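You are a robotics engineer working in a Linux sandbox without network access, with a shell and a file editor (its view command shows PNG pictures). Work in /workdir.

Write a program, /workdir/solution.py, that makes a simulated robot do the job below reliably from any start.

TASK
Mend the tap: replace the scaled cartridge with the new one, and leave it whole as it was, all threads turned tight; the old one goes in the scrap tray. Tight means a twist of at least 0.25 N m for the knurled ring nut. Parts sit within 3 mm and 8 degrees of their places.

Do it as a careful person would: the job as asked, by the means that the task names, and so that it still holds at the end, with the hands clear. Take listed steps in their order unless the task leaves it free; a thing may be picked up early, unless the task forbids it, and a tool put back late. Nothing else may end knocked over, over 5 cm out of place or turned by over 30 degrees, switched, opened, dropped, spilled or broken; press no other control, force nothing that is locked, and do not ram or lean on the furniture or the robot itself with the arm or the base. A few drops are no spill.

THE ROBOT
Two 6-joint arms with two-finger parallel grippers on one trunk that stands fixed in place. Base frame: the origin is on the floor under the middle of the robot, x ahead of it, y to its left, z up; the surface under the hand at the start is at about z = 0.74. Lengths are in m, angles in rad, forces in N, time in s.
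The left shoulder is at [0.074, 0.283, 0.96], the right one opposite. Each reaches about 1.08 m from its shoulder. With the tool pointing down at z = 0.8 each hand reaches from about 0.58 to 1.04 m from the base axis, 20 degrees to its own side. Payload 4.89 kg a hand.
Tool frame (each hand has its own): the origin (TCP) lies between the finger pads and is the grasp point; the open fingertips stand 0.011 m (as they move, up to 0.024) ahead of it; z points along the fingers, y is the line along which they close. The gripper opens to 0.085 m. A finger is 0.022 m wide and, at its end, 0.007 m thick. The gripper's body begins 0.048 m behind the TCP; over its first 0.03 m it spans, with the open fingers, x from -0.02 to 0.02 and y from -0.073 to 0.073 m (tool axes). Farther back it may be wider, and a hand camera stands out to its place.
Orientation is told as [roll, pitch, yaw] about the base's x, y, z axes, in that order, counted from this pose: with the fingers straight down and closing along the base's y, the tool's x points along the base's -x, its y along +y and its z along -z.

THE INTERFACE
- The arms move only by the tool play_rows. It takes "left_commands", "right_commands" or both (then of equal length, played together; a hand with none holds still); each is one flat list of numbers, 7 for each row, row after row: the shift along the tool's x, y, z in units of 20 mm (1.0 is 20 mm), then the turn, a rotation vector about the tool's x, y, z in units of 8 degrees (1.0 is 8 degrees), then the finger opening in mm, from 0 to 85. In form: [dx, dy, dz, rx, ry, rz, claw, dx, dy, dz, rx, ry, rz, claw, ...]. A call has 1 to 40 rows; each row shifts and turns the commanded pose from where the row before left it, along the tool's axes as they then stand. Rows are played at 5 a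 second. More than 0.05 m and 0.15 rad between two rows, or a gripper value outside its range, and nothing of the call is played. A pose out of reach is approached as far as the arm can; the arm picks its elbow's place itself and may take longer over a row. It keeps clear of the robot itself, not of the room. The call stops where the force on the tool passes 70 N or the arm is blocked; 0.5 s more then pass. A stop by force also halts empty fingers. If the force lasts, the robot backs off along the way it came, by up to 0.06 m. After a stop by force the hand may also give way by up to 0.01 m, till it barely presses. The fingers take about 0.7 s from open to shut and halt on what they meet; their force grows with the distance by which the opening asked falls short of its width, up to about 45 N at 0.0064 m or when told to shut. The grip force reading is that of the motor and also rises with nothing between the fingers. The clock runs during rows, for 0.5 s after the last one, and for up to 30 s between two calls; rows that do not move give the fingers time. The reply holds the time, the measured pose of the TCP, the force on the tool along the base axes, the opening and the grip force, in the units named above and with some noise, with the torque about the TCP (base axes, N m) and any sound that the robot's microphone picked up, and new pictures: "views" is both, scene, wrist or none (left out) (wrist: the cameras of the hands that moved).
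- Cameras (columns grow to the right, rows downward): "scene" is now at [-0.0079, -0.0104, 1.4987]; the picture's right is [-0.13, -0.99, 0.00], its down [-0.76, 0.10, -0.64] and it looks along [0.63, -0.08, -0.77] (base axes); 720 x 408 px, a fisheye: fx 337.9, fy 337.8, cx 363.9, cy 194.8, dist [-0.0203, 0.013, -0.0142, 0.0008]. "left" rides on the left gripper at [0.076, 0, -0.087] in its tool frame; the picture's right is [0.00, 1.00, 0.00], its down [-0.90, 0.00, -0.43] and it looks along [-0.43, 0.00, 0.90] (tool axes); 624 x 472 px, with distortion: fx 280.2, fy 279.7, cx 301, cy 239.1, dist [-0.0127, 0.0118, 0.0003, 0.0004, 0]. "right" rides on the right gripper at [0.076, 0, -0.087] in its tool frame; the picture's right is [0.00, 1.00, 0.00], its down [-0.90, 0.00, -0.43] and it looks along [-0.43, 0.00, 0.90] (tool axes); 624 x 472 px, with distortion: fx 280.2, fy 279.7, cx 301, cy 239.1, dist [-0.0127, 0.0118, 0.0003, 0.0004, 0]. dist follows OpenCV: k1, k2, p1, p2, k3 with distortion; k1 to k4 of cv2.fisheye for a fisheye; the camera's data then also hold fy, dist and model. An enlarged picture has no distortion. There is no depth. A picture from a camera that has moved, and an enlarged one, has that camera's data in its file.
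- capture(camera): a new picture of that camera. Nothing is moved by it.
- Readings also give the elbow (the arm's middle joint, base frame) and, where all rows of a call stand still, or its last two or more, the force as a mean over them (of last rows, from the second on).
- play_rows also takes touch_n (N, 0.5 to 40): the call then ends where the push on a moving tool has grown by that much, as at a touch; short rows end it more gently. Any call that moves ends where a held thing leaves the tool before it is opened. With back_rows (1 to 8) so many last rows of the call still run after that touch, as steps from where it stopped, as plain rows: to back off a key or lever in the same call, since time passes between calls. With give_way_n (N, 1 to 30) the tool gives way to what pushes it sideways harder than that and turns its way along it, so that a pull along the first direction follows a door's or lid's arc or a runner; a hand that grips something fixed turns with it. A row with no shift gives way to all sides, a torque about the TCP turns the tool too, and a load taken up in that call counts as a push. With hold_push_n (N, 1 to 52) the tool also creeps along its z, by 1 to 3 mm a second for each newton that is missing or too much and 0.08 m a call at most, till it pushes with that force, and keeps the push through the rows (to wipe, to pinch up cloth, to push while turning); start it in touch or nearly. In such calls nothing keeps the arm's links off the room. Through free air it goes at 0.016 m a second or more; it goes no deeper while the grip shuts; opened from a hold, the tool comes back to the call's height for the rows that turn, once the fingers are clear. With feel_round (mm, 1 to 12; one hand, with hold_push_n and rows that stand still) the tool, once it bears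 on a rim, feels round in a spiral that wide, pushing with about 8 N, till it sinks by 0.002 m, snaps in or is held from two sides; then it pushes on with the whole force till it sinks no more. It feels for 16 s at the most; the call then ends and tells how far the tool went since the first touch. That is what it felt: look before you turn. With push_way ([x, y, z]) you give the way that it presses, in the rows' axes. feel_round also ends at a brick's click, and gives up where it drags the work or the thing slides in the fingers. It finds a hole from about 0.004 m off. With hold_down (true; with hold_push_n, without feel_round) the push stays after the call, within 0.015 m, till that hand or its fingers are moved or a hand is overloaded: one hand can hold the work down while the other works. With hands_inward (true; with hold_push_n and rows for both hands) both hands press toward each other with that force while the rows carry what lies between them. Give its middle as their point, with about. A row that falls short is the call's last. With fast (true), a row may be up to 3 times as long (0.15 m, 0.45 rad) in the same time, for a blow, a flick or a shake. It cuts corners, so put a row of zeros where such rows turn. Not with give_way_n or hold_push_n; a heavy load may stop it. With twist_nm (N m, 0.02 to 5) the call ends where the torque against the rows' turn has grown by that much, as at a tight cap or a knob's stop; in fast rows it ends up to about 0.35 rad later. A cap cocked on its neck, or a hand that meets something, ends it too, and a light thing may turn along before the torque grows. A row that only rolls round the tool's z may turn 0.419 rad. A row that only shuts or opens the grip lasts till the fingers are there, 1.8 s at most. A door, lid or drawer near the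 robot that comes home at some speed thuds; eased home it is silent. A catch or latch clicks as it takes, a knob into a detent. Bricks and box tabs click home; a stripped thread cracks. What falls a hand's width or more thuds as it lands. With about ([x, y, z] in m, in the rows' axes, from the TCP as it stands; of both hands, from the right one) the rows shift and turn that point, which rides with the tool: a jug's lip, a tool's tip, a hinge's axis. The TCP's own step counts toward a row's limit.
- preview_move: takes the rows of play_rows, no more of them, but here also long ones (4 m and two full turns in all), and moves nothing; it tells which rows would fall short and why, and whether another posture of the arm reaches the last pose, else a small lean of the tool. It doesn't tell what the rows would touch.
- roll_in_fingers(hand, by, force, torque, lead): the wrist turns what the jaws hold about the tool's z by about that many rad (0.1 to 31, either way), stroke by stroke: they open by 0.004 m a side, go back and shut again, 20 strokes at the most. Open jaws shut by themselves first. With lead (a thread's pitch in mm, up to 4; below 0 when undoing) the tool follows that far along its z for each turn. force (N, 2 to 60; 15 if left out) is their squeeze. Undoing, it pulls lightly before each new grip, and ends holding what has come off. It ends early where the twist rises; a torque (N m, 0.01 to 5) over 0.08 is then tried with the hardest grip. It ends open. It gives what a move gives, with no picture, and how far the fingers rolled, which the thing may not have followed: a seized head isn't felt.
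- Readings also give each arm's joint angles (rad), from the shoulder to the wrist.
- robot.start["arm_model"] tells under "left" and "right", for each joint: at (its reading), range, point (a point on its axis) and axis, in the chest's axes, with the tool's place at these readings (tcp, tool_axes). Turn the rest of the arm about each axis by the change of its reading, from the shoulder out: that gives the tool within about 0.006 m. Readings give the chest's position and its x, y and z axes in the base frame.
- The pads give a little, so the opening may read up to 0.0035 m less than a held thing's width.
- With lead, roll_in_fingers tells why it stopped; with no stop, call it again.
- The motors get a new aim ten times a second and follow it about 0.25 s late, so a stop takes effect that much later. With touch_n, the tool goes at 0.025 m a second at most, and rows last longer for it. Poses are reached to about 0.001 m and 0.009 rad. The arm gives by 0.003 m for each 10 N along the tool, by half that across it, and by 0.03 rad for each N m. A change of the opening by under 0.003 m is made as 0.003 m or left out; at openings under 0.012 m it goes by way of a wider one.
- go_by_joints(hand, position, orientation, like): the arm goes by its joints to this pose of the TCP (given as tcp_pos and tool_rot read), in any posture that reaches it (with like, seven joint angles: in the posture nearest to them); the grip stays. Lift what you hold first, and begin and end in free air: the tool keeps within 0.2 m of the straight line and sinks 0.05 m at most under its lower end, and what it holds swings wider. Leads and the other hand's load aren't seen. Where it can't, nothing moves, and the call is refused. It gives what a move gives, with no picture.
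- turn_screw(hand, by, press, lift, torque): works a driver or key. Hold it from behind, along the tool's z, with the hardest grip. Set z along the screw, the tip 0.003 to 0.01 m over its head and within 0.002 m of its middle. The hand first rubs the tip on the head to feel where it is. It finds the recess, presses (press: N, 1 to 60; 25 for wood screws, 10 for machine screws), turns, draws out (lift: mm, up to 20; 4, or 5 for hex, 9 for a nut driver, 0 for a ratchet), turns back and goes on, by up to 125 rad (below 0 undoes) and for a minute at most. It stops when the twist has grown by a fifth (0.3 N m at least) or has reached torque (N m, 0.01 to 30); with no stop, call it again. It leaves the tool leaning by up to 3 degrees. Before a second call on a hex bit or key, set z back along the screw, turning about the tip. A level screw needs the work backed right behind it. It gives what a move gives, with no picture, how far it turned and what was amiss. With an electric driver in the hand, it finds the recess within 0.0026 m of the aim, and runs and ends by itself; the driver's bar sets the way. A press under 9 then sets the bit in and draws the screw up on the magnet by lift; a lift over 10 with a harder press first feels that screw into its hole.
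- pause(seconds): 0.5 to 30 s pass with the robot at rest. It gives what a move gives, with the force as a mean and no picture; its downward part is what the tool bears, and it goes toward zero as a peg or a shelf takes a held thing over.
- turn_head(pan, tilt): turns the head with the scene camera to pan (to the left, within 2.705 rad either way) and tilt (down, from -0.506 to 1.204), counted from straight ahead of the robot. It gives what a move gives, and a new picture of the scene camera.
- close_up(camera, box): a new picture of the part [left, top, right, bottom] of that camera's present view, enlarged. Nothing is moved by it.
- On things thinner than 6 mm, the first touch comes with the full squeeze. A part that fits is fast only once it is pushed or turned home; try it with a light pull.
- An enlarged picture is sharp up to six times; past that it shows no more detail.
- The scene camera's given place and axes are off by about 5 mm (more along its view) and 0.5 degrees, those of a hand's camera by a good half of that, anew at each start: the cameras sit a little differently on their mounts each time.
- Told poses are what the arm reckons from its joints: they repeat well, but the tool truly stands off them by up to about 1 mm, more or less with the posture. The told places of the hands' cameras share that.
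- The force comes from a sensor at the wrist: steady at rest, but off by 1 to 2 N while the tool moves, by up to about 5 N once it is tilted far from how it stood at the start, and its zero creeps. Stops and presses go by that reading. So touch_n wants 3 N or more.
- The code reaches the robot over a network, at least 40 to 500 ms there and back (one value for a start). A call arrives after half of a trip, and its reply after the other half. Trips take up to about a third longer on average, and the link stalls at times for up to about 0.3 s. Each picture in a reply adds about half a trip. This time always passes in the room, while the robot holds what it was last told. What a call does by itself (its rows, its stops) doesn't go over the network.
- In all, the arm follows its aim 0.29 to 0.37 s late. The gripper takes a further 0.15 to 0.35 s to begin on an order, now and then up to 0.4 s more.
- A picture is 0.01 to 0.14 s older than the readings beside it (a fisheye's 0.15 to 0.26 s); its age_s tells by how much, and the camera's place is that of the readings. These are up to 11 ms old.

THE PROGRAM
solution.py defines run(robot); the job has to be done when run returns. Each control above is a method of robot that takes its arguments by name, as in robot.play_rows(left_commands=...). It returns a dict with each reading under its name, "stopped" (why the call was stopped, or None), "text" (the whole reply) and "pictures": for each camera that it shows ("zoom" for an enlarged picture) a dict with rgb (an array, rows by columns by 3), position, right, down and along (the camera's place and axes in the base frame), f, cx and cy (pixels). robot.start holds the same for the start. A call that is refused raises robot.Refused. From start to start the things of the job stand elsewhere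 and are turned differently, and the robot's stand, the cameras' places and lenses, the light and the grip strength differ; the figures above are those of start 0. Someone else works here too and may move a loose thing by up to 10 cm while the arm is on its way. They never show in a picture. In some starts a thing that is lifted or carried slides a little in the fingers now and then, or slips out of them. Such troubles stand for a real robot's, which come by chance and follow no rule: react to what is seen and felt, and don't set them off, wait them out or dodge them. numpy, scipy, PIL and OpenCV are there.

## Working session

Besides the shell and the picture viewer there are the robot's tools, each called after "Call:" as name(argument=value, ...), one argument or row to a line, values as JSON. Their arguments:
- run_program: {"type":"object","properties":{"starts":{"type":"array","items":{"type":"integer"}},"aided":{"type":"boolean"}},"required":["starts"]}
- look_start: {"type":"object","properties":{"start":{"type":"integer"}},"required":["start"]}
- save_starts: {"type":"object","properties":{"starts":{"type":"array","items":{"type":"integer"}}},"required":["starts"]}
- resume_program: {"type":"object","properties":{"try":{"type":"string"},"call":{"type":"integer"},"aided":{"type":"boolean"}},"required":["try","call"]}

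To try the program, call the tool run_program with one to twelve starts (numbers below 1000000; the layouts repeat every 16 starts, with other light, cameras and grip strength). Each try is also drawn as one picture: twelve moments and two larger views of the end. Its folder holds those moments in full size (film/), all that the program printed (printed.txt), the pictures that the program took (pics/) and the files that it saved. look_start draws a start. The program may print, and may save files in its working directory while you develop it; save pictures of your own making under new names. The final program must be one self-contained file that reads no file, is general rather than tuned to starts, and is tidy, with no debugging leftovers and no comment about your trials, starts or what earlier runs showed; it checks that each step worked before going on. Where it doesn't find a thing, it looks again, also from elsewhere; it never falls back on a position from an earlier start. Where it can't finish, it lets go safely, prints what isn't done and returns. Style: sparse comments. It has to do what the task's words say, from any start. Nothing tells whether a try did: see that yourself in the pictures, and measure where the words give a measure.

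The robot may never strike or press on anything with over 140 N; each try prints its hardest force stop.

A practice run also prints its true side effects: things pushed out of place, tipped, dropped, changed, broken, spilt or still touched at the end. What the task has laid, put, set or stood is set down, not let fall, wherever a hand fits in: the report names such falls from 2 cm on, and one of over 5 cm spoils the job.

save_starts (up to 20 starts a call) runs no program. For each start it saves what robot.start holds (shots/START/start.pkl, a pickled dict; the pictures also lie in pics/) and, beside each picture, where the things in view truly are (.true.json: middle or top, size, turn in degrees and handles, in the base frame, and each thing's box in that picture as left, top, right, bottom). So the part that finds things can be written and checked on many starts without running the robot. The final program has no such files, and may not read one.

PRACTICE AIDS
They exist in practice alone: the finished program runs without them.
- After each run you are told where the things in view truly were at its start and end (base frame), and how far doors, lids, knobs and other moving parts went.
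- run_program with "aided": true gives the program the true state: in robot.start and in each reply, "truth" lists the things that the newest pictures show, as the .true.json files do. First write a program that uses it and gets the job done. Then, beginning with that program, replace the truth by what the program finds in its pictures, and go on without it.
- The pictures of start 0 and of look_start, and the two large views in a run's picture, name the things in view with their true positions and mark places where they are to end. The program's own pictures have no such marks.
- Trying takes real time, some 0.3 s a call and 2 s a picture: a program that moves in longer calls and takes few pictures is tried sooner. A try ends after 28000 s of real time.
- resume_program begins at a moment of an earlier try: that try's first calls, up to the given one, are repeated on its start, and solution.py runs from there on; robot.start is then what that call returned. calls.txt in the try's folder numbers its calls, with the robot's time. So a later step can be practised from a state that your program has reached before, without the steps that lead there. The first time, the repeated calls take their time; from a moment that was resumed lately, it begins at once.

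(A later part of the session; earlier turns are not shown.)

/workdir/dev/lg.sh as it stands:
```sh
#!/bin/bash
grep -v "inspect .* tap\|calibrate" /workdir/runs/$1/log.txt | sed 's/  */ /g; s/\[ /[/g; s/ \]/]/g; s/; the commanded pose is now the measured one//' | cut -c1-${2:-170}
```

```bash
cd /workdir && dev/lg.sh 057_start16 210 | sed -n 7,26p; grep "hand_over" runs/057_start16/rows.txt | sed -n 1,9p | cut -c1-180; dev/lg.sh 057_start17 210 | sed -n 8,22p;  grep "hand_over" runs/057_start17/rows.txt | grep stopped | head -2 | cut -c1-180
```

```text
[15 30s] choose_grip lever left [772.9 64.8 913.2] yaw 26 tilt 0 0.02 
[22 45s] press right z 0.7954 F 14.6
[23 49s] ! {'heard': 'pop'}
[23 49s] DROP slide lever 0.011
[27 56s] ! {'stopped': 'stopped in row 4 (left hand): the held thing left the tool'}
[34 67s] PRINT Setback: the lever slipped out of the fingers
[42 76s] == seek lever
[42 76s] likely_places lever [(0.77, 0.06), (0.86, -0.03), (0.8, -0.04), (0.83, -0.13), (0.83, 0.32), (0.77, -0.01), (0.83, 0.03), (0.71, 0.03), (0.84, 0.1), (0.71, 0.1), (0.78, 0.13), (0.9, -0.1), (0.79, 0.32)
[50 95s] look_for lever [773. 65.] 0.00 (0.15) est [778.2 64.7 874.1] tilt 5 true [0.823, -0.032, 0.753] 100.0 177 
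[61 132s] look_for lever [855. -30.] 0.37 (0.37) est [854.3 -25.4 766.] tilt 174 true [0.823, -0.032, 0.753] 100.0 177 
[61 132s] == take_off lever
[61 132s] choose_grip lever right [854.2 -25.3 764.5] yaw -19 tilt 6 0.008 
[65 142s] inspect right lever 0.38 est [854.6 -25.4 767.2] tilt 175 true [0.823, -0.032, 0.753] 100.0 177 
[65 142s] choose_grip lever right [854.5 -25.3 765.7] yaw -20 tilt 5 0.008 
[69 151s] == hand_over right
[70 151s] check_load right 0.47 seen [-1.2 0.1 0.8] [-47.1 170.5 -1.4] held [-1.1 0.5 1.3] [-47.1 170.5 -1.4] est [858.6 -27.8 833.4] tilt 178 true [0.827, -0.034, 0.819] 101.0 176 
[75 163s] check_load right 0.45 seen [-1. 0.1 1.8] [-48.5 171.9 -0.9] held [-1.1 0.5 1.3] [-47.1 170.5 -1.4] est [559.1 19.5 1169.5] tilt 87 true [0.583, 0.019, 1.143] 132.0 89 
[77 168s] PRINT Setback: the hands met
[89 186s] == take_off lever
[89 186s] == hand_over right
71 156.3 take_off/hand_over right n=19 claw=42 [0.5598,0.019,1.1696] [-0.061,-1.565,0.846] [-0.9,-3.6,-3.9] [0.17,-0.3,0.26] 0.0476 24.8 other [-0.1, -0.2, 0.2] None
72 157.3 take_off/hand_over right n=1 claw=42 [0.5603,0.02,1.1709] [0.124,-1.564,0.663] [-1.4,-3.8,-3.9] [0.17,-0.31,0.27] 0.0476 24.2 other [-0.3, -0.3, 0.4] None
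73 162.2 take_off/hand_over left n=20 claw=60 [0.6294,0.0905,1.1744] [-1.457,1.032,-0.69] [-0.4,2.7,2.1] [0.23,-0.23,0.25] 0.0601 0.1 other [-1.6, -3.8, -3.7] None
74 163.2 take_off/hand_over left n=1 claw=60 [0.6293,0.0905,1.1745] [-1.459,1.031,-0.691] [-0.3,2.7,2.2] [0.24,-0.24,0.26] 0.0601 0.1 other [-1.5, -3.8, -3.7] None
76 164.8 take_off/hand_over left n=1 claw=60 [0.6293,0.0905,1.1745] [-1.459,1.031,-0.691] [-0.4,2.4,2.0] [0.22,-0.22,0.23] 0.0601 0.0 other [-1.5, -3.7, -3.6] None
77 168.4 take_off/hand_over left n=14 claw=60 [0.5877,0.0477,1.1726] [-1.459,1.032,-0.687] [0.2,2.6,2.3] [0.18,-0.18,0.28] 0.0601 0.9 other [-2.7, -3.0, -4.0] stopped in row 14 (le
91 191.8 take_off/hand_over right n=16 claw=42 [0.5617,0.0207,1.1696] [2.814,-1.571,-2.033] [-0.8,-3.4,-2.9] [0.08,-0.22,0.28] 0.0476 24.6 other [0.1, -0.1, 0.1] None
92 192.9 take_off/hand_over right n=1 claw=42 [0.561,0.0193,1.17] [-2.102,-1.571,2.882] [-1.1,-4.5,-3.4] [0.13,-0.26,0.36] 0.0476 24.7 other [0.3, 0.0, -0.1] None
93 197.7 take_off/hand_over left n=20 claw=60 [0.631,0.0897,1.1738] [-1.448,1.028,-0.675] [-0.3,2.4,2.0] [0.2,-0.22,0.2] 0.0601 0.0 other [-1.1, -4.2, -3.5] None
[23 39s] press right z 0.7956 F 18.3
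[24 43s] ! {'heard': 'pop'}
[24 43s] DROP slide lever 0.011
[25 44s] ! {'heard': 'thud'}
[34 59s] PRINT Setback: the lever slipped out of the fingers
[43 68s] == seek lever
[43 68s] likely_places lever [(0.83, 0.01), (0.93, -0.09), (0.92, -0.03), (0.93, 0.24), (0.93, -0.22), (0.9, 0.02), (0.87, 0.07), (0.87, -0.05), (0.8, 0.07), (0.8, -0.05), (0.76, 0.01), (1.0, -0.22), (0.82, 0.2
[52 89s] look_for lever [835. 11.] 0.00 (0.15) est [832.1 2.1 902.7] tilt 155 true [0.915, -0.063, 0.78] 14.0 140 
[62 124s] look_for lever [925. -95.] 0.39 (0.39) est [924.6 -97.3 772.3] tilt 142 true [0.915, -0.063, 0.78] 14.0 140 
[62 124s] == take_off lever
[62 124s] choose_grip lever right [924.5 -96.3 771.2] yaw -73 tilt 38 0.02 
[67 143s] inspect right lever 0.42 est [924.5 -97.7 772.] tilt 142 true [0.915, -0.063, 0.78] 14.0 140 
[67 143s] choose_grip lever right [924.4 -96.8 770.8] yaw -73 tilt 38 0.02 
[71 153s] == hand_over right
[72 153s] check_load right 0.48 seen [-1. 0.2 2.3] [0.1 -179.3 -0.1] held [-0. 0. 1.5] [0. -180. 0.] est [929.1 -138.7 825.2] tilt 143 true [0.919, -0.104, 0.833] 14.0 140 
79 171.3 take_off/hand_over left n=14 claw=60 [0.5866,0.0469,1.1693] [-3.073,1.569,-2.288] [-1.2,1.5,-3.3] [-0.24,0.35,0.12] 0.0601 1.0 other [2.7, -6.4, -3.2] stopped in row 14 (l
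98 205.1 take_off/hand_over left n=14 claw=60 [0.5848,0.045,1.1707] [-0.49,1.571,0.299] [-2.8,-0.3,-4.0] [-0.32,0.32,0.17] 0.0612 4.7 other [4.3, -3.9, -2.4] stopped in row 14 (lef
```

```bash
cd /workdir && for s in 19 20 21 24 27; do echo "== $s"; grep -E "DROP|PRINT|find tap|feel " runs/057_start$s/log.txt | sed 's/  */ /g' | cut -c1-90 | tr '\n' ';'; echo; grep measure_tap runs/057_start$s/log.txt | sed 's/ .* at / /; s/  */ /g' | tr '\n' ';'; echo; done
```

```text
== 19
[8 7s] find tap [677.6 125. ] -21 ;[21 42s] DROP slide lever 0.015;[31 57s] PRINT Setback: the lever slipped out of the fingers;[39 64s] find tap [678.2 125. ] -21 ;[131 241s] DROP out dome;[134 245s] PRINT Setback: slid off (hook);[244 445s] find tap [678.2 124.6] -21 ;[258 481s] DROP out old cartridge;[261 485s] PRINT Setback: slid off (hook);[274 501s] find tap [678.3 124.4] -21 ;[323 592s] PRINT Setback: the tap is not as it was last seen;[396 736s] find tap [677.8 124.9] -21 ;[478 891s] find tap [678. 124.8] -21 ;[522 970s] find tap [678. 124.8] -21 ;[573 1052s] find tap [678.3 124.5] -21 ;
[12 [677.7 133.1] -22.2 ;[121 [678.5 132.6] -21.6 ;[193 [679.8 132.8] -21.3 ;[249 [678.2 133.1] -21.7 ;[358 [678.4 133.1] -21.7 ;[390 [679.1 132.9] -21.6 ;[402 [680.2 132.6] -21.3 ;[472 [680.1 132.7] -21.3 ;[482 [678.4 132.8] -21.5 ;[516 [678.2 133.1] -21.6 ;[527 [679.9 132.6] -21.2 ;[567 [679.4 132.6] -21.7 ;
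== 20
[10 8s] find tap [718.4 -7.7] -10 ;[26 46s] DROP slide lever 0.006;[36 62s] PRINT Setback: the lever slipped out of the fingers;[45 70s] find tap [710. -5.] -9 ;[73 143s] PRINT Setback: the fingers met something on their way to the lever;[98 188s] PRINT Setback: the fingers met something on their way to the lever;[189 356s] DROP slide dome 0.014;[248 462s] DROP slide ring nut 0.012;[288 526s] DROP slide old cartridge 0.005;[452 815s] feel {"left joints allow a turn about the tool's z of": [3.142, -2.793], 'the l;
[16 [719.5 -4.3] -10.1 ;[181 [712.1 -2.7] -9.4 ;[220 [712.2 -2.4] -9.3 ;[279 [708.4 -2.7] -9.4 ;[320 [707.5 -1.6] -9.3 ;[353 [707.8 -1.6] -9.3 ;[428 [707.6 -1. ] -9.2 ;[471 [707.4 -1.4] -9.3 ;[512 [707.1 -1.1] -9.3 ;
== 21
[8 7s] find tap [862.8 126. ] -57 ;[60 105s] DROP slide dome 0.019;[118 209s] DROP slide ring nut 0.017;[128 225s] PRINT Setback: the ring nut slipped out of the fingers;[211 372s] DROP out old cartridge;[214 376s] PRINT Setback: slid off (hook);[261 452s] PRINT Setback: the old cartridge slipped out of the fingers;
[13 [863. 129.2] -57.3 ;[50 [862.8 128.6] -57.2 ;[89 [863.2 127.7] -57.1 ;[200 [862.1 128.1] -56.4 ;[339 [862.3 128. ] -56.3 ;[417 [861.5 129.8] -56.1 ;[457 [861.5 129.3] -55.9 ;[500 [861.3 130.1] -55.8 ;
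== 24
[9 9s] find tap [744.6 155.3] -29 ;[24 52s] DROP slide lever 0.006;[34 70s] PRINT Setback: the lever slipped out of the fingers;[97 222s] DROP slide dome 0.008;[157 346s] DROP out ring nut;[166 361s] PRINT Setback: the ring nut slipped out of the fingers;[250 528s] DROP out old cartridge;[253 533s] PRINT Setback: slid off (hook);[466 952s] PRINT Setback: the dome is not seated;
[14 [743.5 157.5] -29.3 ;[86 [736.2 162.7] -29.2 ;[127 [736.3 162.8] -29.2 ;[240 [735.2 163.8] -26.6 ;[350 [735.4 163.6] -26.5 ;[430 [735.4 164. ] -26.6 ;[528 [735.5 163.9] -26.7 ;[567 [734.9 163.9] -26.9 ;
== 27
[10 10s] find tap [ 742.3 -130.1] -14 ;[27 50s] DROP out lever;[30 56s] PRINT Setback: slid off (hook);[56 121s] PRINT Setback: no hand can get at the lever;[81 173s] PRINT Setback: the fingers met something on their way to the lever;[108 224s] PRINT Setback: the fingers met something on their way to the lever;[201 410s] DROP slide dome 0.014;[299 603s] DROP out old cartridge;[302 608s] PRINT Setback: slid off (hook);[386 783s] PRINT Setback: the new cartridge slipped out of the fingers;[395 796s] find tap [ 843.1 -130.2] -13 ;[457 931s] PRINT Setback: the new cartridge slipped out of the fingers;
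[16 [ 741.7 -132.2] -15.0 ;[191 [ 742.2 -132.3] -14.5 ;[230 [ 742.1 -132. ] -14.3 ;[288 [ 741.9 -132.1] -14.5 ;[366 [ 740.9 -131.8] -14.7 ;[409 [ 842.5 -132.6] -12.7 ;[507 [ 842.5 -132.4] -12.8 ;[583 [ 842.1 -131.8] -12.7 ;[622 [ 842.3 -132.2] -12.8 ;[664 [ 841.7 -131.9] -13.4 ;
```

```bash
cd /workdir && f(){ echo "== $1"; awk -v a=$2 -v b=$3 '{n=substr($1,2)+0; if(n>=a&&n<=b)print}' runs/057_start$1/log.txt | grep -v "likely_places\|==" | sed 's/  */ /g; s/\[ /[/g; s/ \]/]/g' | cut -c1-${4:-150}; }; f 19 316 358; f 21 485 500; f 24 440 480; f 27 45 135; f 20 55 125; grep "stopped in" runs/057_start20/rows.txt | awk '$1==73||$1==98' | cut -c1-150;  grep "stopped in" runs/057_start27/rows.txt | awk '$1==81||$1==108' | cut -c1-150
```

```text
== 19
[318 579s] choose_grip new cartridge left [654.8 354.8 791.5] yaw 72 tilt 0 0.02 
[323 592s] inspect left tap 0.18 err [-1.7 1.5 -0.6] yaw -0.6 tilt 1.2/0 
[323 592s] PRINT Setback: the tap is not as it was last seen
[341 618s] look_for new cartridge [655. 355.] 0.25 (0.42) err [-0.2 -0.2 1.2] yaw -0.5 tilt 0.4/0 
[348 637s] look_for new cartridge [770. 265.] 0.00 (0.12) err [113.1 -94.2 -31.1] yaw -32.2 tilt 177.3/0 
[354 660s] look_for new cartridge [678. 124.] 0.16 (0.16) err [21.7 -224.7 79.5] yaw 162.4 tilt 155.5/0 
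[354 660s] choose_grip new cartridge left [655.1 359.4 792.1] yaw -13 tilt 0 0.02 
[358 674s] inspect left tap 0.33 err [1.3 -1.5 -0.8] yaw -0.7 tilt 0.9/0 
[358 674s] measure_tap left err [-0.2 -0.3 0.] yaw -0.7 tilt 0.0/0 at [678.4 133.1] -21.7 
[358 674s] choose_grip new cartridge left [655.1 359.4 792.1] yaw -13 tilt 0 0.02 
== 21
[491 838s] press left z 0.9411 F 25.3
[493 840s] ! {'heard': 'snap'}
[493 840s] press left z 0.9404 F 39.5
[495 843s] prove_seat left lever 0.0 
[500 854s] inspect left tap 0.42 err [-0.3 -0.9 0.8] yaw 0.2 tilt 0.4/0 
[500 854s] measure_tap left err [0.2 0.1 0.] yaw 0.2 tilt 0.0/0 at [861.3 130.1] -55.8 
== 24
[442 907s] inspect left dome 0.39 err [-0. 0.3 0.6] yaw 0.8 tilt 0.6/0 
[442 907s] choose_grip dome left [836. 494.3 765.3] yaw 1 tilt 0 0.02 
[449 922s] glance left tap 0.30 err [1.6 -0.7 -0.3] yaw 0.4 tilt 0.3/0 off [0.6 -0.4 0.] 
[450 922s] check_load left 0.49 seen [-0.7 0.3 -24.] [-0. -0.2 -30.] held [0. 0. -25.3] [0. 0. -30.] err [0.6 0.7 -0.2] yaw 0.7 tilt 0.2/0 
[452 930s] lower left 1.5 at [735.5 164.2 878.8] 
[454 933s] press left z 0.8778 F 21.2
[462 946s] ! {'heard': 'snap'}
[463 948s] press left z 0.9095 F 26.7
[464 949s] ! {'stopped': 'stopped in row 3 (left hand): the held thing left the tool; the commanded pose is now the measured one'}
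[466 952s] PRINT Setback: the dome is not seated
== 27
[48 90s] look_for lever [742. -132.] 0.00 (0.13) est [741.1 -115.7 900.8] tilt 122 true [0.794, -0.244, 0.753] -86.0 177 
[56 121s] look_for lever [755. -255.] 0.40 (0.40) est [762.2 -246.3 768.5] tilt 179 true [0.794, -0.244, 0.753] -86.0 177 
[56 121s] PRINT Setback: no hand can get at the lever
[72 153s] look_for lever [755. -255.] 0.38 (0.38) est [762.3 -246.6 768.6] tilt 178 true [0.794, -0.244, 0.753] -86.0 177 
[72 153s] choose_grip lever right [840.9 -243. 764.3] yaw 3 tilt 30 0.02 
[77 165s] inspect right lever 0.47 est [762.4 -246.7 768.3] tilt 179 true [0.794, -0.244, 0.753] -86.0 177 
[78 165s] glance right scrap tray 0.68 err [0.6 -1.5 26.7] yaw -89.6 tilt 0.2/0 off [-0.4 0.2 0.] 
[78 165s] choose_grip lever right [840.6 -241.1 763.3] yaw 4 tilt 30 0.02 
[81 173s] PRINT Setback: the fingers met something on their way to the lever
[99 205s] look_for lever [755. -255.] 0.41 (0.41) est [762.3 -246.5 769.] tilt 179 true [0.794, -0.244, 0.753] -86.0 177 
[99 205s] choose_grip lever right [840.5 -240.2 764.1] yaw 5 tilt 30 0.02 
[104 216s] inspect right lever 0.45 est [762.3 -246.4 768.3] tilt 179 true [0.794, -0.244, 0.753] -86.0 177 
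[105 216s] glance right scrap tray 0.68 err [0.6 -1.3 26.6] yaw -89.5 tilt 0.3/0 off [-0.1 0.2 0.] 
[105 216s] choose_grip lever right [840.6 -241. 763.4] yaw 4 tilt 30 0.008 
[108 224s] PRINT Setback: the fingers met something on their way to the lever
[126 257s] look_for lever [755. -255.] 0.42 (0.42) est [762.2 -246.4 768.7] tilt 179 true [0.794, -0.244, 0.753] -86.0 177 
[126 257s] choose_grip lever right [840.3 -240.1 763.3] yaw 5 tilt 30 0.02 
[132 269s] inspect right lever 0.46 est [762.1 -246.8 768.2] tilt 178 true [0.794, -0.244, 0.753] -86.0 177 
[133 269s] glance right scrap tray 0.70 err [0.5 -1.1 26.6] yaw -89.5 tilt 0.3/0 off [-0. 0.2 -0.] 
[133 269s] choose_grip lever right [840.9 -241.5 764.9] yaw 4 tilt 30 0.02 
== 20
[65 128s] look_for lever [830. 90.] 0.40 (0.40) est [835.5 89.1 768.3] tilt 177 true [0.803, 0.092, 0.753] 82.0 177 
[65 128s] choose_grip lever left [835.4 89.1 766.8] yaw -39 tilt 3 0.008 
[71 139s] inspect left lever 0.42 est [835.3 89. 768.6] tilt 177 true [0.803, 0.092, 0.753] 82.0 177 
[71 139s] choose_grip lever left [835.2 88.9 767.1] yaw -40 tilt 3 0.008 
[73 143s] PRINT Setback: the fingers met something on their way to the lever
[90 172s] look_for lever [835. 90.] 0.39 (0.39) est [835.6 88.8 768.2] tilt 177 true [0.803, 0.092, 0.753] 82.0 177 
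[90 172s] choose_grip lever left [835.7 88.9 770.7] yaw -9 tilt 42 0.02 
[95 182s] inspect left lever 0.43 est [835.3 88.8 768.4] tilt 178 true [0.803, 0.092, 0.753] 82.0 177 
[95 182s] choose_grip lever left [835.3 88.8 769.5] yaw -9 tilt 28 0.02 
[98 188s] PRINT Setback: the fingers met something on their way to the lever
[115 216s] look_for lever [835. 90.] 0.39 (0.39) est [835.8 88.8 768.4] tilt 177 true [0.803, 0.092, 0.753] 82.0 177 
[115 216s] choose_grip lever left [787.5 96.7 765.8] yaw -9 tilt 2 0.02 
[120 227s] inspect left lever 0.32 est [835. 88.6 768.2] tilt 179 true [0.803, 0.092, 0.753] 82.0 177 
[120 227s] choose_grip lever left [787.2 96.1 764.2] yaw -9 tilt 1 0.008 
73 143.2 take_off/pick left n=14 claw=56 [0.8358,0.0889,0.7831] [-0.047,0.021,-0.694] [0.2,0.5,1.4] [-0.07,0.11,-0.01] 0.0551 0.2 other [-0.3, 1.2, 0.
98 188.2 take_off/pick left n=14 claw=68 [0.8341,0.0888,0.7728] [0.002,-0.491,-0.164] [1.3,-0.4,2.9] [0.01,0.12,-0.07] 0.0673 0.0 other [-0.6, 0.7, 0.
81 172.6 take_off/pick right n=14 claw=42 [0.8397,-0.2413,0.7648] [0.001,-0.527,0.071] [-0.7,0.6,0.8] [-0.05,-0.1,-0.03] 0.0419 0.1 other [0.4, 0.1, -
108 223.8 take_off/pick right n=14 claw=30 [0.8384,-0.2409,0.7662] [-0.004,-0.518,0.07] [0.0,1.2,0.5] [-0.09,-0.03,-0.07] 0.03 0.2 other [0.0, -0.1, -
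```

```bash
cd /workdir && wc -l dev/src/* && cat dev/src/1_geometry.py dev/src/2_vision.py
```

```text
  199 dev/src/1_geometry.py
  165 dev/src/2_vision.py
  172 dev/src/3_arm.py
  411 dev/src/4_bench.py
  488 dev/src/5_job.py
 1435 total
"""Replaces the cartridge of a mixer tap: lever, dome, ring nut and cartridge come off, and go back in reverse order."""
import copy
from contextlib import suppress
from functools import lru_cache
from itertools import product, repeat

import cv2
import numpy as np
from scipy import ndimage
from scipy.spatial import cKDTree
from scipy.spatial.distance import cdist
from scipy.spatial.transform import Rotation

MM = 0.001
DEG = np.pi / 180
UP = np.array([0.0, 0.0, 1.0])
TABLE = 0.74
norm = np.linalg.norm


class Setback(Exception):
    """A step did not work out."""


# Geometry

def turn(x=0.0, y=0.0, z=0.0):
    return cv2.Rodrigues(np.array([x, y, z], float))[0]


def wrap(angle):
    return (angle + np.pi) % (2 * np.pi) - np.pi


def heading(way):
    return np.arctan2(way[1], way[0])


def fan(limit, step):
    """Angles to both sides of zero, the smallest first; limit and step in degrees."""
    return np.array([a * DEG for a in sorted(range(-limit, limit + 1, step), key=abs) if a > -180])


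class Pose:
    def __init__(self, p=(0, 0, 0), R=np.eye(3)):
        self.p, self.R = np.array(p, float), R

    def __mul__(self, other):
        return Pose(self(other.p), self.R @ other.R)

    def __call__(self, points):
        return np.asarray(points) @ self.R.T + self.p

    def __add__(self, shift):
        return Pose(self.p + shift, self.R)

    def screwed(self, rise=0.0, angle=0.0):
        return self * Pose(rise * UP, turn(z=angle))

    @property
    def inv(self):
        return Pose(-self.p @ self.R, self.R.T)

    @property
    def rotvec(self):
        return Rotation.from_matrix(self.R).as_rotvec()

    @property
    def tilt(self):
        return np.arccos(np.clip(self.R[2, 2], -1, 1))

    @property
    def lean(self):
        side = np.array([-self.R[1, 2], self.R[0, 2], 0])
        return side / (norm(side) + 1e-12) * self.tilt

    @property
    def yaw(self):
        return np.arctan2(self.R[1, 0] - self.R[0, 1], self.R[0, 0] + self.R[1, 1])


def standing(place, z, yaw):
    return Pose([place[0], place[1], z], turn(z=yaw))


class Shape:
    """A solid of tubes and boxes, given in mm, and the edges by which it shows in a picture."""

    def __init__(self, tubes=(), boxes=(), rims=(), walls=(), lines=(), step=2.0):
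        self.tubes = np.reshape(tubes, (-1, 4)) * MM
        self.boxes = np.reshape([np.hstack(box) for box in boxes], (-1, 7)) * ([MM] * 3 + [MM / 2] * 3 + [DEG])
        self.walls, self.step = np.reshape(walls, (-1, 3)) * MM, step * MM
        edges = [self.line(*np.multiply(ends, MM)) for corners in lines for ends in zip(corners, corners[1:])]
        for r, z, *middle in rims:
            a = np.linspace(0, 2 * np.pi, max(16, int(2 * np.pi * r / step)), endpoint=False)
            out = np.c_[np.cos(a), np.sin(a), 0 * a]
            edges.append(np.c_[(r * out + [*(middle or (0, 0)), z]) * MM, np.cross(UP, out)])
        self.edges = np.vstack(edges)

    def line(self, a, b):
        n = max(2, int(norm(b - a) / self.step))
        return np.c_[a + np.outer((np.arange(n) + 0.5) / n, b - a), np.tile((b - a) / norm(b - a), (n, 1))]

    @property
    def points(self):
        return self.edges[::5, :3]

    def topped(self, other, z):
        both = copy.copy(self)
        both.tubes = np.vstack([self.tubes, other.tubes * [0, 1, 1, 1] + [0, 0, z, z]])
        both.boxes = np.vstack([self.boxes, other.boxes + [0, 0, z, 0, 0, 0, 0]])
        both.walls = np.vstack([self.walls, other.walls + [0, z, z]])
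        edges = np.vstack([self.edges, other.edges + [0, 0, z, 0, 0, 0]])
        both.edges = edges[both.distance(edges[:, :3]) > -MM]
        return both

    def beyond(self, P):
        """For each tube and box, how far the points lie beyond its faces."""
        x, y, z = np.moveaxis(P, -1, 0).astype(np.float32, order='C')
        r = np.sqrt(x * x + y * y)
        for r0, r1, z0, z1 in self.tubes.tolist():
            yield np.array([np.maximum((r0 or -1) - r, r - r1), np.maximum(z0 - z, z - z1)])
        for x0, y0, z0, dx, dy, dz, slope in np.float32(self.boxes):
            c, s, u, w = np.cos(slope), np.sin(slope), x - x0, z - z0
            yield np.array([abs(c * u + s * w) - dx, abs(y - y0) - dy, abs(c * w - s * u) - dz])

    def distance(self, P):
        return np.min([norm(np.maximum(g, 0), axis=0) + np.minimum(g.max(0), 0) for g in self.beyond(P)], 0)

    def hides(self, P, eye):
        rays = (eye - P) / norm(eye - P, axis=1)[:, None]
        reach = np.arange(1, 30) ** 1.3 * self.step / 2
        return np.min([g.max(0) for g in self.beyond(P + reach[:, None, None] * rays)], (0, 1)) < -0.2 * self.step

    def outline(self, pose, eye, most=2000):
        """Points on the edges that show from the eye, and the edges' directions there."""
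        eye, edges = pose.inv(eye), [self.edges]
        for (r, z0, z1), side in product(self.walls, (-1, 1)):
            if norm(eye[:2]) > 1.3 * r:
                out = r * turn(z=heading(eye) + side * np.arccos(r / norm(eye[:2])))[:, 0]
                edges.append(self.line(out + z0 * UP, out + z1 * UP))
        edges = np.vstack(edges)
        P, T = np.hsplit(edges[::len(edges) // most + 1], 2)
        seen = ~self.hides(P, eye) & (norm(np.cross(T, eye - P), axis=1) > 0.3 * norm(eye - P, axis=1))
        return pose(P[seen]), T[seen] @ pose.R.T


def rectangle(x0, x1, y, z):
    return [(x0, y, z), (x1, y, z), (x1, -y, z), (x0, -y, z), (x0, y, z)]


def mirrored(*lines):
    return [[(x, side * y, z) for x, y, z in line] for line in lines for side in (-1, 1)]


def pan(x, y, z, corner):
    boxes, lines = [((0, 0, 2), (2 * x, 2 * y, 4), 0)], []
    for s in (-1, 1):
        boxes += [((s * (x - 1), 0, z / 2), (2, 2 * y, z), 0), ((0, s * (y - 1), z / 2), (2 * x, 2, z), 0)]
        lines += [[(s * x, corner - y, z), (s * x, y - corner, z)], [(corner - x, s * y, z), (x - corner, s * y, z)]]
    return Shape(boxes=boxes, lines=lines, step=4)


# Each shape stands on its origin; x runs along the spout, the lever's arm or the cartridge's lug.
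TAP = Shape(
    tubes=[(0, 32, 25, 29), (0, 27.5, 25, 100), (18, 27.5, 100, 112), (18, 21, 112, 125)],
    boxes=[((10, 0, 12.5), (150, 160, 25), 0), ((65, 0, 83), (92, 28, 16), 8)],
    rims=[(32, 27), (27.5, 112)], walls=[(27.5, 30, 112)],
    lines=[rectangle(-65, 85, 80, 25), rectangle(-65, 85, 80, 0)], step=3)
HUB_TUBES = [(0, 23.5, 1, 21), (0, 21.8, 0, 23), (0, 13, 23, 25.6)]
HUB_RIMS = [(22.4, 0), (23.4, 1.2), (23.5, 21.4), (21.7, 23.4)]
HUB = Shape(tubes=HUB_TUBES, rims=HUB_RIMS, walls=[(23.6, 1, 21)])
LEVER = Shape(
    tubes=HUB_TUBES, boxes=[((53, 0, 23.7), (67, 20.6, 6), 8)],
    rims=HUB_RIMS + 3 * [(2.52, 26.6, 5.3, 4.03), (2.52, 26.6, 5.3, -4.03)], walls=[(23.6, 1, 21)],
    lines=[rectangle(-4.8, 4.8, 4.8, 0)]
    + mirrored(*[[(23, 10.1, z), (x, 10.1, z + 8.8), (x, 0, z + 8.8)] for x, z in ((86.4, 16.3), (84.6, 21.9))]))
DOME = Shape(
    tubes=[(25.5, 27.5, 0, 29), (23.5, 26, 29, 32), (20, 24, 32, 34.5), (13.4, 21, 34.5, 36.5)],
    rims=[(27.5, 0), (25.5, 0), (27.5, 29.1), (13.5, 37.1)], walls=[(27.5, 0, 29)])
NUT = Shape(
    tubes=[(21.2, 24, 0, 24), (12.8, 23, 22, 25.4)],
    rims=[(24.1, 0.4), (21.8, 0), (24.3, 24), (22.9, 25.6), (12.8, 25.6), (12.8, 21.7)], walls=[(24.4, 1, 24)])
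CARTRIDGE = Shape(
    tubes=[(0, 17.5, 0, 36.4), (0, 12.3, 36, 45.6)],
    boxes=[((0, 0, 55), (8.6, 8.6, 18), 0), ((19, 0, 26), (3, 6.8, 16), 0)],
    rims=[(17.3, 0.7), (16.9, 36.4), (12.5, 36.4), (12.5, 45.2)], walls=[(17.5, 1, 36), (12.5, 37, 45)],
    lines=[rectangle(-4.3, 4.3, 4.3, 63.6), rectangle(-4.5, 4.5, 4.5, 46)]
    + mirrored([(4.4, 4.4, 46), (4.4, 4.4, 64)], [(-4.4, 4.4, 46), (-4.4, 4.4, 64)], [(17.3, 3.4, 18), (17.3, 3.4, 34)],
               [(20.3, 0, 34), (20.3, 3.4, 34), (20.3, 3.4, 18), (20.3, 0, 18)]), step=1.5)
DISH = pan(55, 55, 11, 10)
TRAY = pan(70, 60, 27, 12)
LEAFLET = Shape(
    boxes=[((0, 0, 1), (194, 420, 2), 0), ((18, 0, 133), (8, 420, 305), 30.2), ((-38, 0, 70), (90, 256, 140), 0)],
    lines=mirrored([(96, 210, 2), (-97, 210, 2), (-97, 0, 2)], [(96, 210, 2), (-57, 210, 265), (-57, 0, 265)]), step=10)
FINGERS = Shape(
    boxes=[((0, 0, 63), (40, 146, 30), 0)],
    lines=mirrored([(11, 42.8, -8), (11, 42.8, 24)], [(-8, 42.8, -11), (8, 42.8, -11)], [(-11, 44, -8), (-11, 44, 25)],
                   [(-9.5, 43.8, -10.2), (-9.5, 48.8, -10.2)]), step=1)


# Pictures

CELL = 0.005
GRID = np.stack(np.meshgrid(np.arange(0.25, 1.3, CELL), np.arange(-0.8, 0.8, CELL), TABLE, indexing='ij'), -1)[:, :, 0]
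WORK_AREA = (abs(GRID[..., 0] - 0.78) < 0.26) & (abs(GRID[..., 1]) < 0.52)


def lookup(plan, P):
    i, j = np.moveaxis(np.rint((P[..., :2] - GRID[0, 0, :2]) / CELL).astype(int), -1, 0)
    return plan[np.clip(i, 0, plan.shape[0] - 1), np.clip(j, 0, plan.shape[1] - 1)]


def peaks(plan, least, apart, most):
    places = []
    while plan.max() > least and len(places) < most:
        places.append(GRID.reshape(-1, 3)[plan.argmax()])
        plan = plan * (norm(GRID - places[-1], axis=2) > apart)
    return places


class View:
    """An undistorted picture, its camera and its edges."""

    def __init__(self, picture, correction=Pose()):
        self.rgb = np.ascontiguousarray(picture['rgb'])
        self.f, self.middle = float(picture['f']), np.array([picture['cx'], picture['cy']])
        axes = Rotation.from_matrix(np.c_[picture['right'], picture['down'], picture['along']]).as_matrix()
        self.camera = Pose(picture['position'], axes) * correction
        self.size = np.array(self.rgb.shape[1::-1])
        smooth = cv2.GaussianBlur(self.rgb.astype(np.float32), (0, 0), 1.0)
        gx, gy = (cv2.Sobel(smooth, -1, *d, scale=1 / 8) for d in ((1, 0), (0, 1)))
        a, b = (gx * gx - gy * gy).mean(2), (2 * gx * gy).mean(2)
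        slope, angle = np.hypot(a, b) ** 0.5, np.arctan2(b, a) / 2
        grain = max(0.35, np.percentile(slope, 30))
        dx, dy = ((100 * slope * g(angle)).astype(np.int16) for g in (np.cos, np.sin))
        v, u = np.nonzero(cv2.Canny(dx, dy, 250 * grain, 450 * grain, L2gradient=True))
        self.angle = angle[v, u]
        normal = np.c_[np.cos(self.angle), np.sin(self.angle)]
        before, here, after = (ndimage.map_coordinates(slope, (np.c_[u, v] + k * normal).T[::-1], order=1)
                               for k in (-1, 0, 1))
        peak = np.clip((after - before) / (2 * np.maximum(2 * here - before - after, 1e-3)), -1, 1)
        self.edges = np.c_[u, v] + peak[:, None] * normal
        self.strength = here / (here + 0.22 * np.sqrt(smooth[v, u].mean(1) + 10))
        self.tree = cKDTree(self.key(self.edges, self.angle))

    @staticmethod
    def key(uv, angle):
        return np.c_[uv, 2.5 * np.cos(2 * angle), 2.5 * np.sin(2 * angle)]

    def project(self, P):
        Q = self.camera.inv(P)
        return self.middle + self.f * Q[..., :2] / np.maximum(Q[..., 2:], 1e-3)

    def shows(self, P):
        uv = self.project(P)
        return ((uv > 2) & (uv < self.size - 3)).all(-1)

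    def plan(self, image, height=0.0):
        """The image as it falls on the grid, at a height over the table."""
        uv = self.project(GRID + height * UP).astype(np.float32)
        return cv2.remap(image.astype(np.float32), uv, None, cv2.INTER_LINEAR)

    @property
    def tint(self):
        """The colour of each pixel against that of the table, whatever its brightness."""
        tint = np.log(cv2.blur(self.rgb, (3, 3)) + np.float32(8))
        tint -= tint.mean(2, keepdims=True)
        return tint - np.median(self.plan(tint)[WORK_AREA & self.shows(GRID)], 0)

    def edge_distance(self, keep):
        u, v = np.clip(np.rint(self.edges[keep]), 0, self.size - 1).astype(int).T
        empty = np.ones(self.rgb.shape[:2], np.uint8)
        empty[v, u] = 0
        return cv2.distanceTransform(empty, cv2.DIST_L2, 3)

    def normals(self, P, T):
        along = self.project(P + T * MM) - self.project(P)
        return np.arctan2(along[:, 0], -along[:, 1])

    def rays(self, uv):
        return np.c_[(uv - self.middle) / self.f, np.ones(len(uv))] @ self.camera.R.T

    def ignore(self, shape, pose, z):
        """Strikes out the edges of a known thing, and all that lie where it hides the height z."""
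        eye, rays = self.camera.p, self.rays(self.edges)
        P, T = shape.outline(pose, eye)
        d, i = cKDTree(self.project(P)).query(self.edges)
        own = (d < 0.005 * self.f / norm(P - eye, axis=1)[i]) & (np.cos(self.angle - self.normals(P, T)[i]) ** 2 > 0.97)
        self.strength[own | shape.hides(pose.inv(eye + rays * (z - eye[2]) / rays[:, 2:]), pose.inv(eye))] = 0

    def match(self, P, T, slack):
        """For each model point: the way across its edge, the miss along that way, and the quality of the match."""
        angle, depth = self.normals(P, T), self.camera.inv(P)[:, 2]
        d, i = self.tree.query(self.key(self.project(P), angle), k=4)
        quality = self.strength[i] * np.exp(-0.5 * d ** 2 / ((slack * self.f / depth) ** 2 + 0.7)[:, None])
        quality *= np.cos(self.angle[i] - angle[:, None]) ** 16
        rays = self.rays(self.edges[i[np.arange(len(P)), quality.argmax(1)]])
        across = np.cross(P - self.camera.p, T)
        across /= norm(across, axis=1)[:, None] + 1e-12
        return across, (rays * across).sum(1) * depth, quality.max(1)

    @lru_cache(12)
    def nearness(self, blur):
        """For each of twelve directions, how near each pixel is to an edge that runs that way."""
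        maps = np.zeros((12, *self.rgb.shape[:2]), np.uint8)
        for k, least in product(range(12), (0.3, 0.65)):
            keep = (np.cos(2 * self.angle - k * np.pi / 6) > np.cos(30 * DEG)) & (self.strength > least)
            maps[k] += np.uint8(127 / (1 + np.minimum(self.edge_distance(keep) / blur, 9) ** 3))
        return maps

    def sweep(self, shape, pose, shifts, step):
        P, T = shape.outline(pose, self.camera.p, 200)
        bins = np.rint(self.normals(P, T) * 12 / np.pi).astype(int) % 12
        *across, depth = np.float32(self.camera.inv(P).T)[:, None] + np.float32(shifts @ self.camera.R).T[..., None]
        u, v = (np.clip(a * (self.f / depth) + float(c + 0.5), 0, int(n - 1)).astype(np.int32)
                for a, c, n in zip(across, self.middle, self.size))
        blur = 1.5 ** round(np.log(max(1.3, 0.8 * step * self.f / norm(pose.p - self.camera.p))) / np.log(1.5))
        return self.nearness(blur)[bins, v, u].mean(1)


def settle(views, shape, pose, spread, slack=1.5 * MM, axes=np.eye(3)):
    """Draws a pose onto the edges; gives the score and the pose. spread: how far it may shift and turn on each axis."""
    spread, moved = np.array(spread, float), np.zeros(6)
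    for k, width in enumerate(np.geomspace(slack, 0.2 * MM, 9)):
        if k % 4 == 0:
            outlines = [(view, *shape.outline(pose, view.camera.p)) for view in views]
            outlines = [(view, pose.inv(P)[view.shows(P)], (T @ pose.R)[view.shows(P)]) for view, P, T in outlines]
        if any(min(len(Q), len(view.edges)) < 30 for view, Q, _ in outlines):
            return 0.0, pose
        P = np.vstack([pose(Q) for _, Q, _ in outlines])
        matches = [view.match(pose(Q), T @ pose.R.T, width) for view, Q, T in outlines]
        across, miss, quality = map(np.concatenate, zip(*matches))
        J = np.c_[across @ axes, np.cross(P - pose.p, across) @ axes] * spread
        weighted = J.T * quality / (0.6 * MM) ** 2
        change = np.linalg.solve(weighted @ J + np.eye(6), weighted @ miss - moved)
        moved += change
        change *= spread
        pose = Pose(pose.p + axes @ change[:3], turn(*axes @ change[3:]) @ pose.R)
    return quality.mean(), pose


def search(views, shape, guesses, extent, step, spread, axes=np.eye(3), keep=4):
    """The best fit near any of the guessed poses. extent: how far to look along each axis."""
    grid = np.meshgrid(*[np.arange(-round(e / step), round(e / step) + 1) * step for e in extent])
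    shifts = np.reshape(grid, (3, -1)).T @ axes.T
    tries = []
    for guess in guesses:
        scores = sum(view.sweep(shape, guess, shifts, step) for view in views)
        for _ in range(2):
            shift = shifts[scores.argmax()]
            tries.append((scores.max(), guess + shift))
            scores[norm(shifts - shift, axis=1) < 1.5 * step] = 0
    tries.sort(key=lambda t: -t[0])
    return best(settle(views, shape, pose, spread, step, axes) for _, pose in tries[:keep])


def best(fits):
    return max(fits, key=lambda fit: fit[0], default=(0.0, None))


def cheapest(options):
    """Of pairs of a cost and a choice, the best few choices that are possible at all."""
    return [choice for cost, choice in sorted(options, key=lambda option: option[0])[:25] if cost < np.inf]
```

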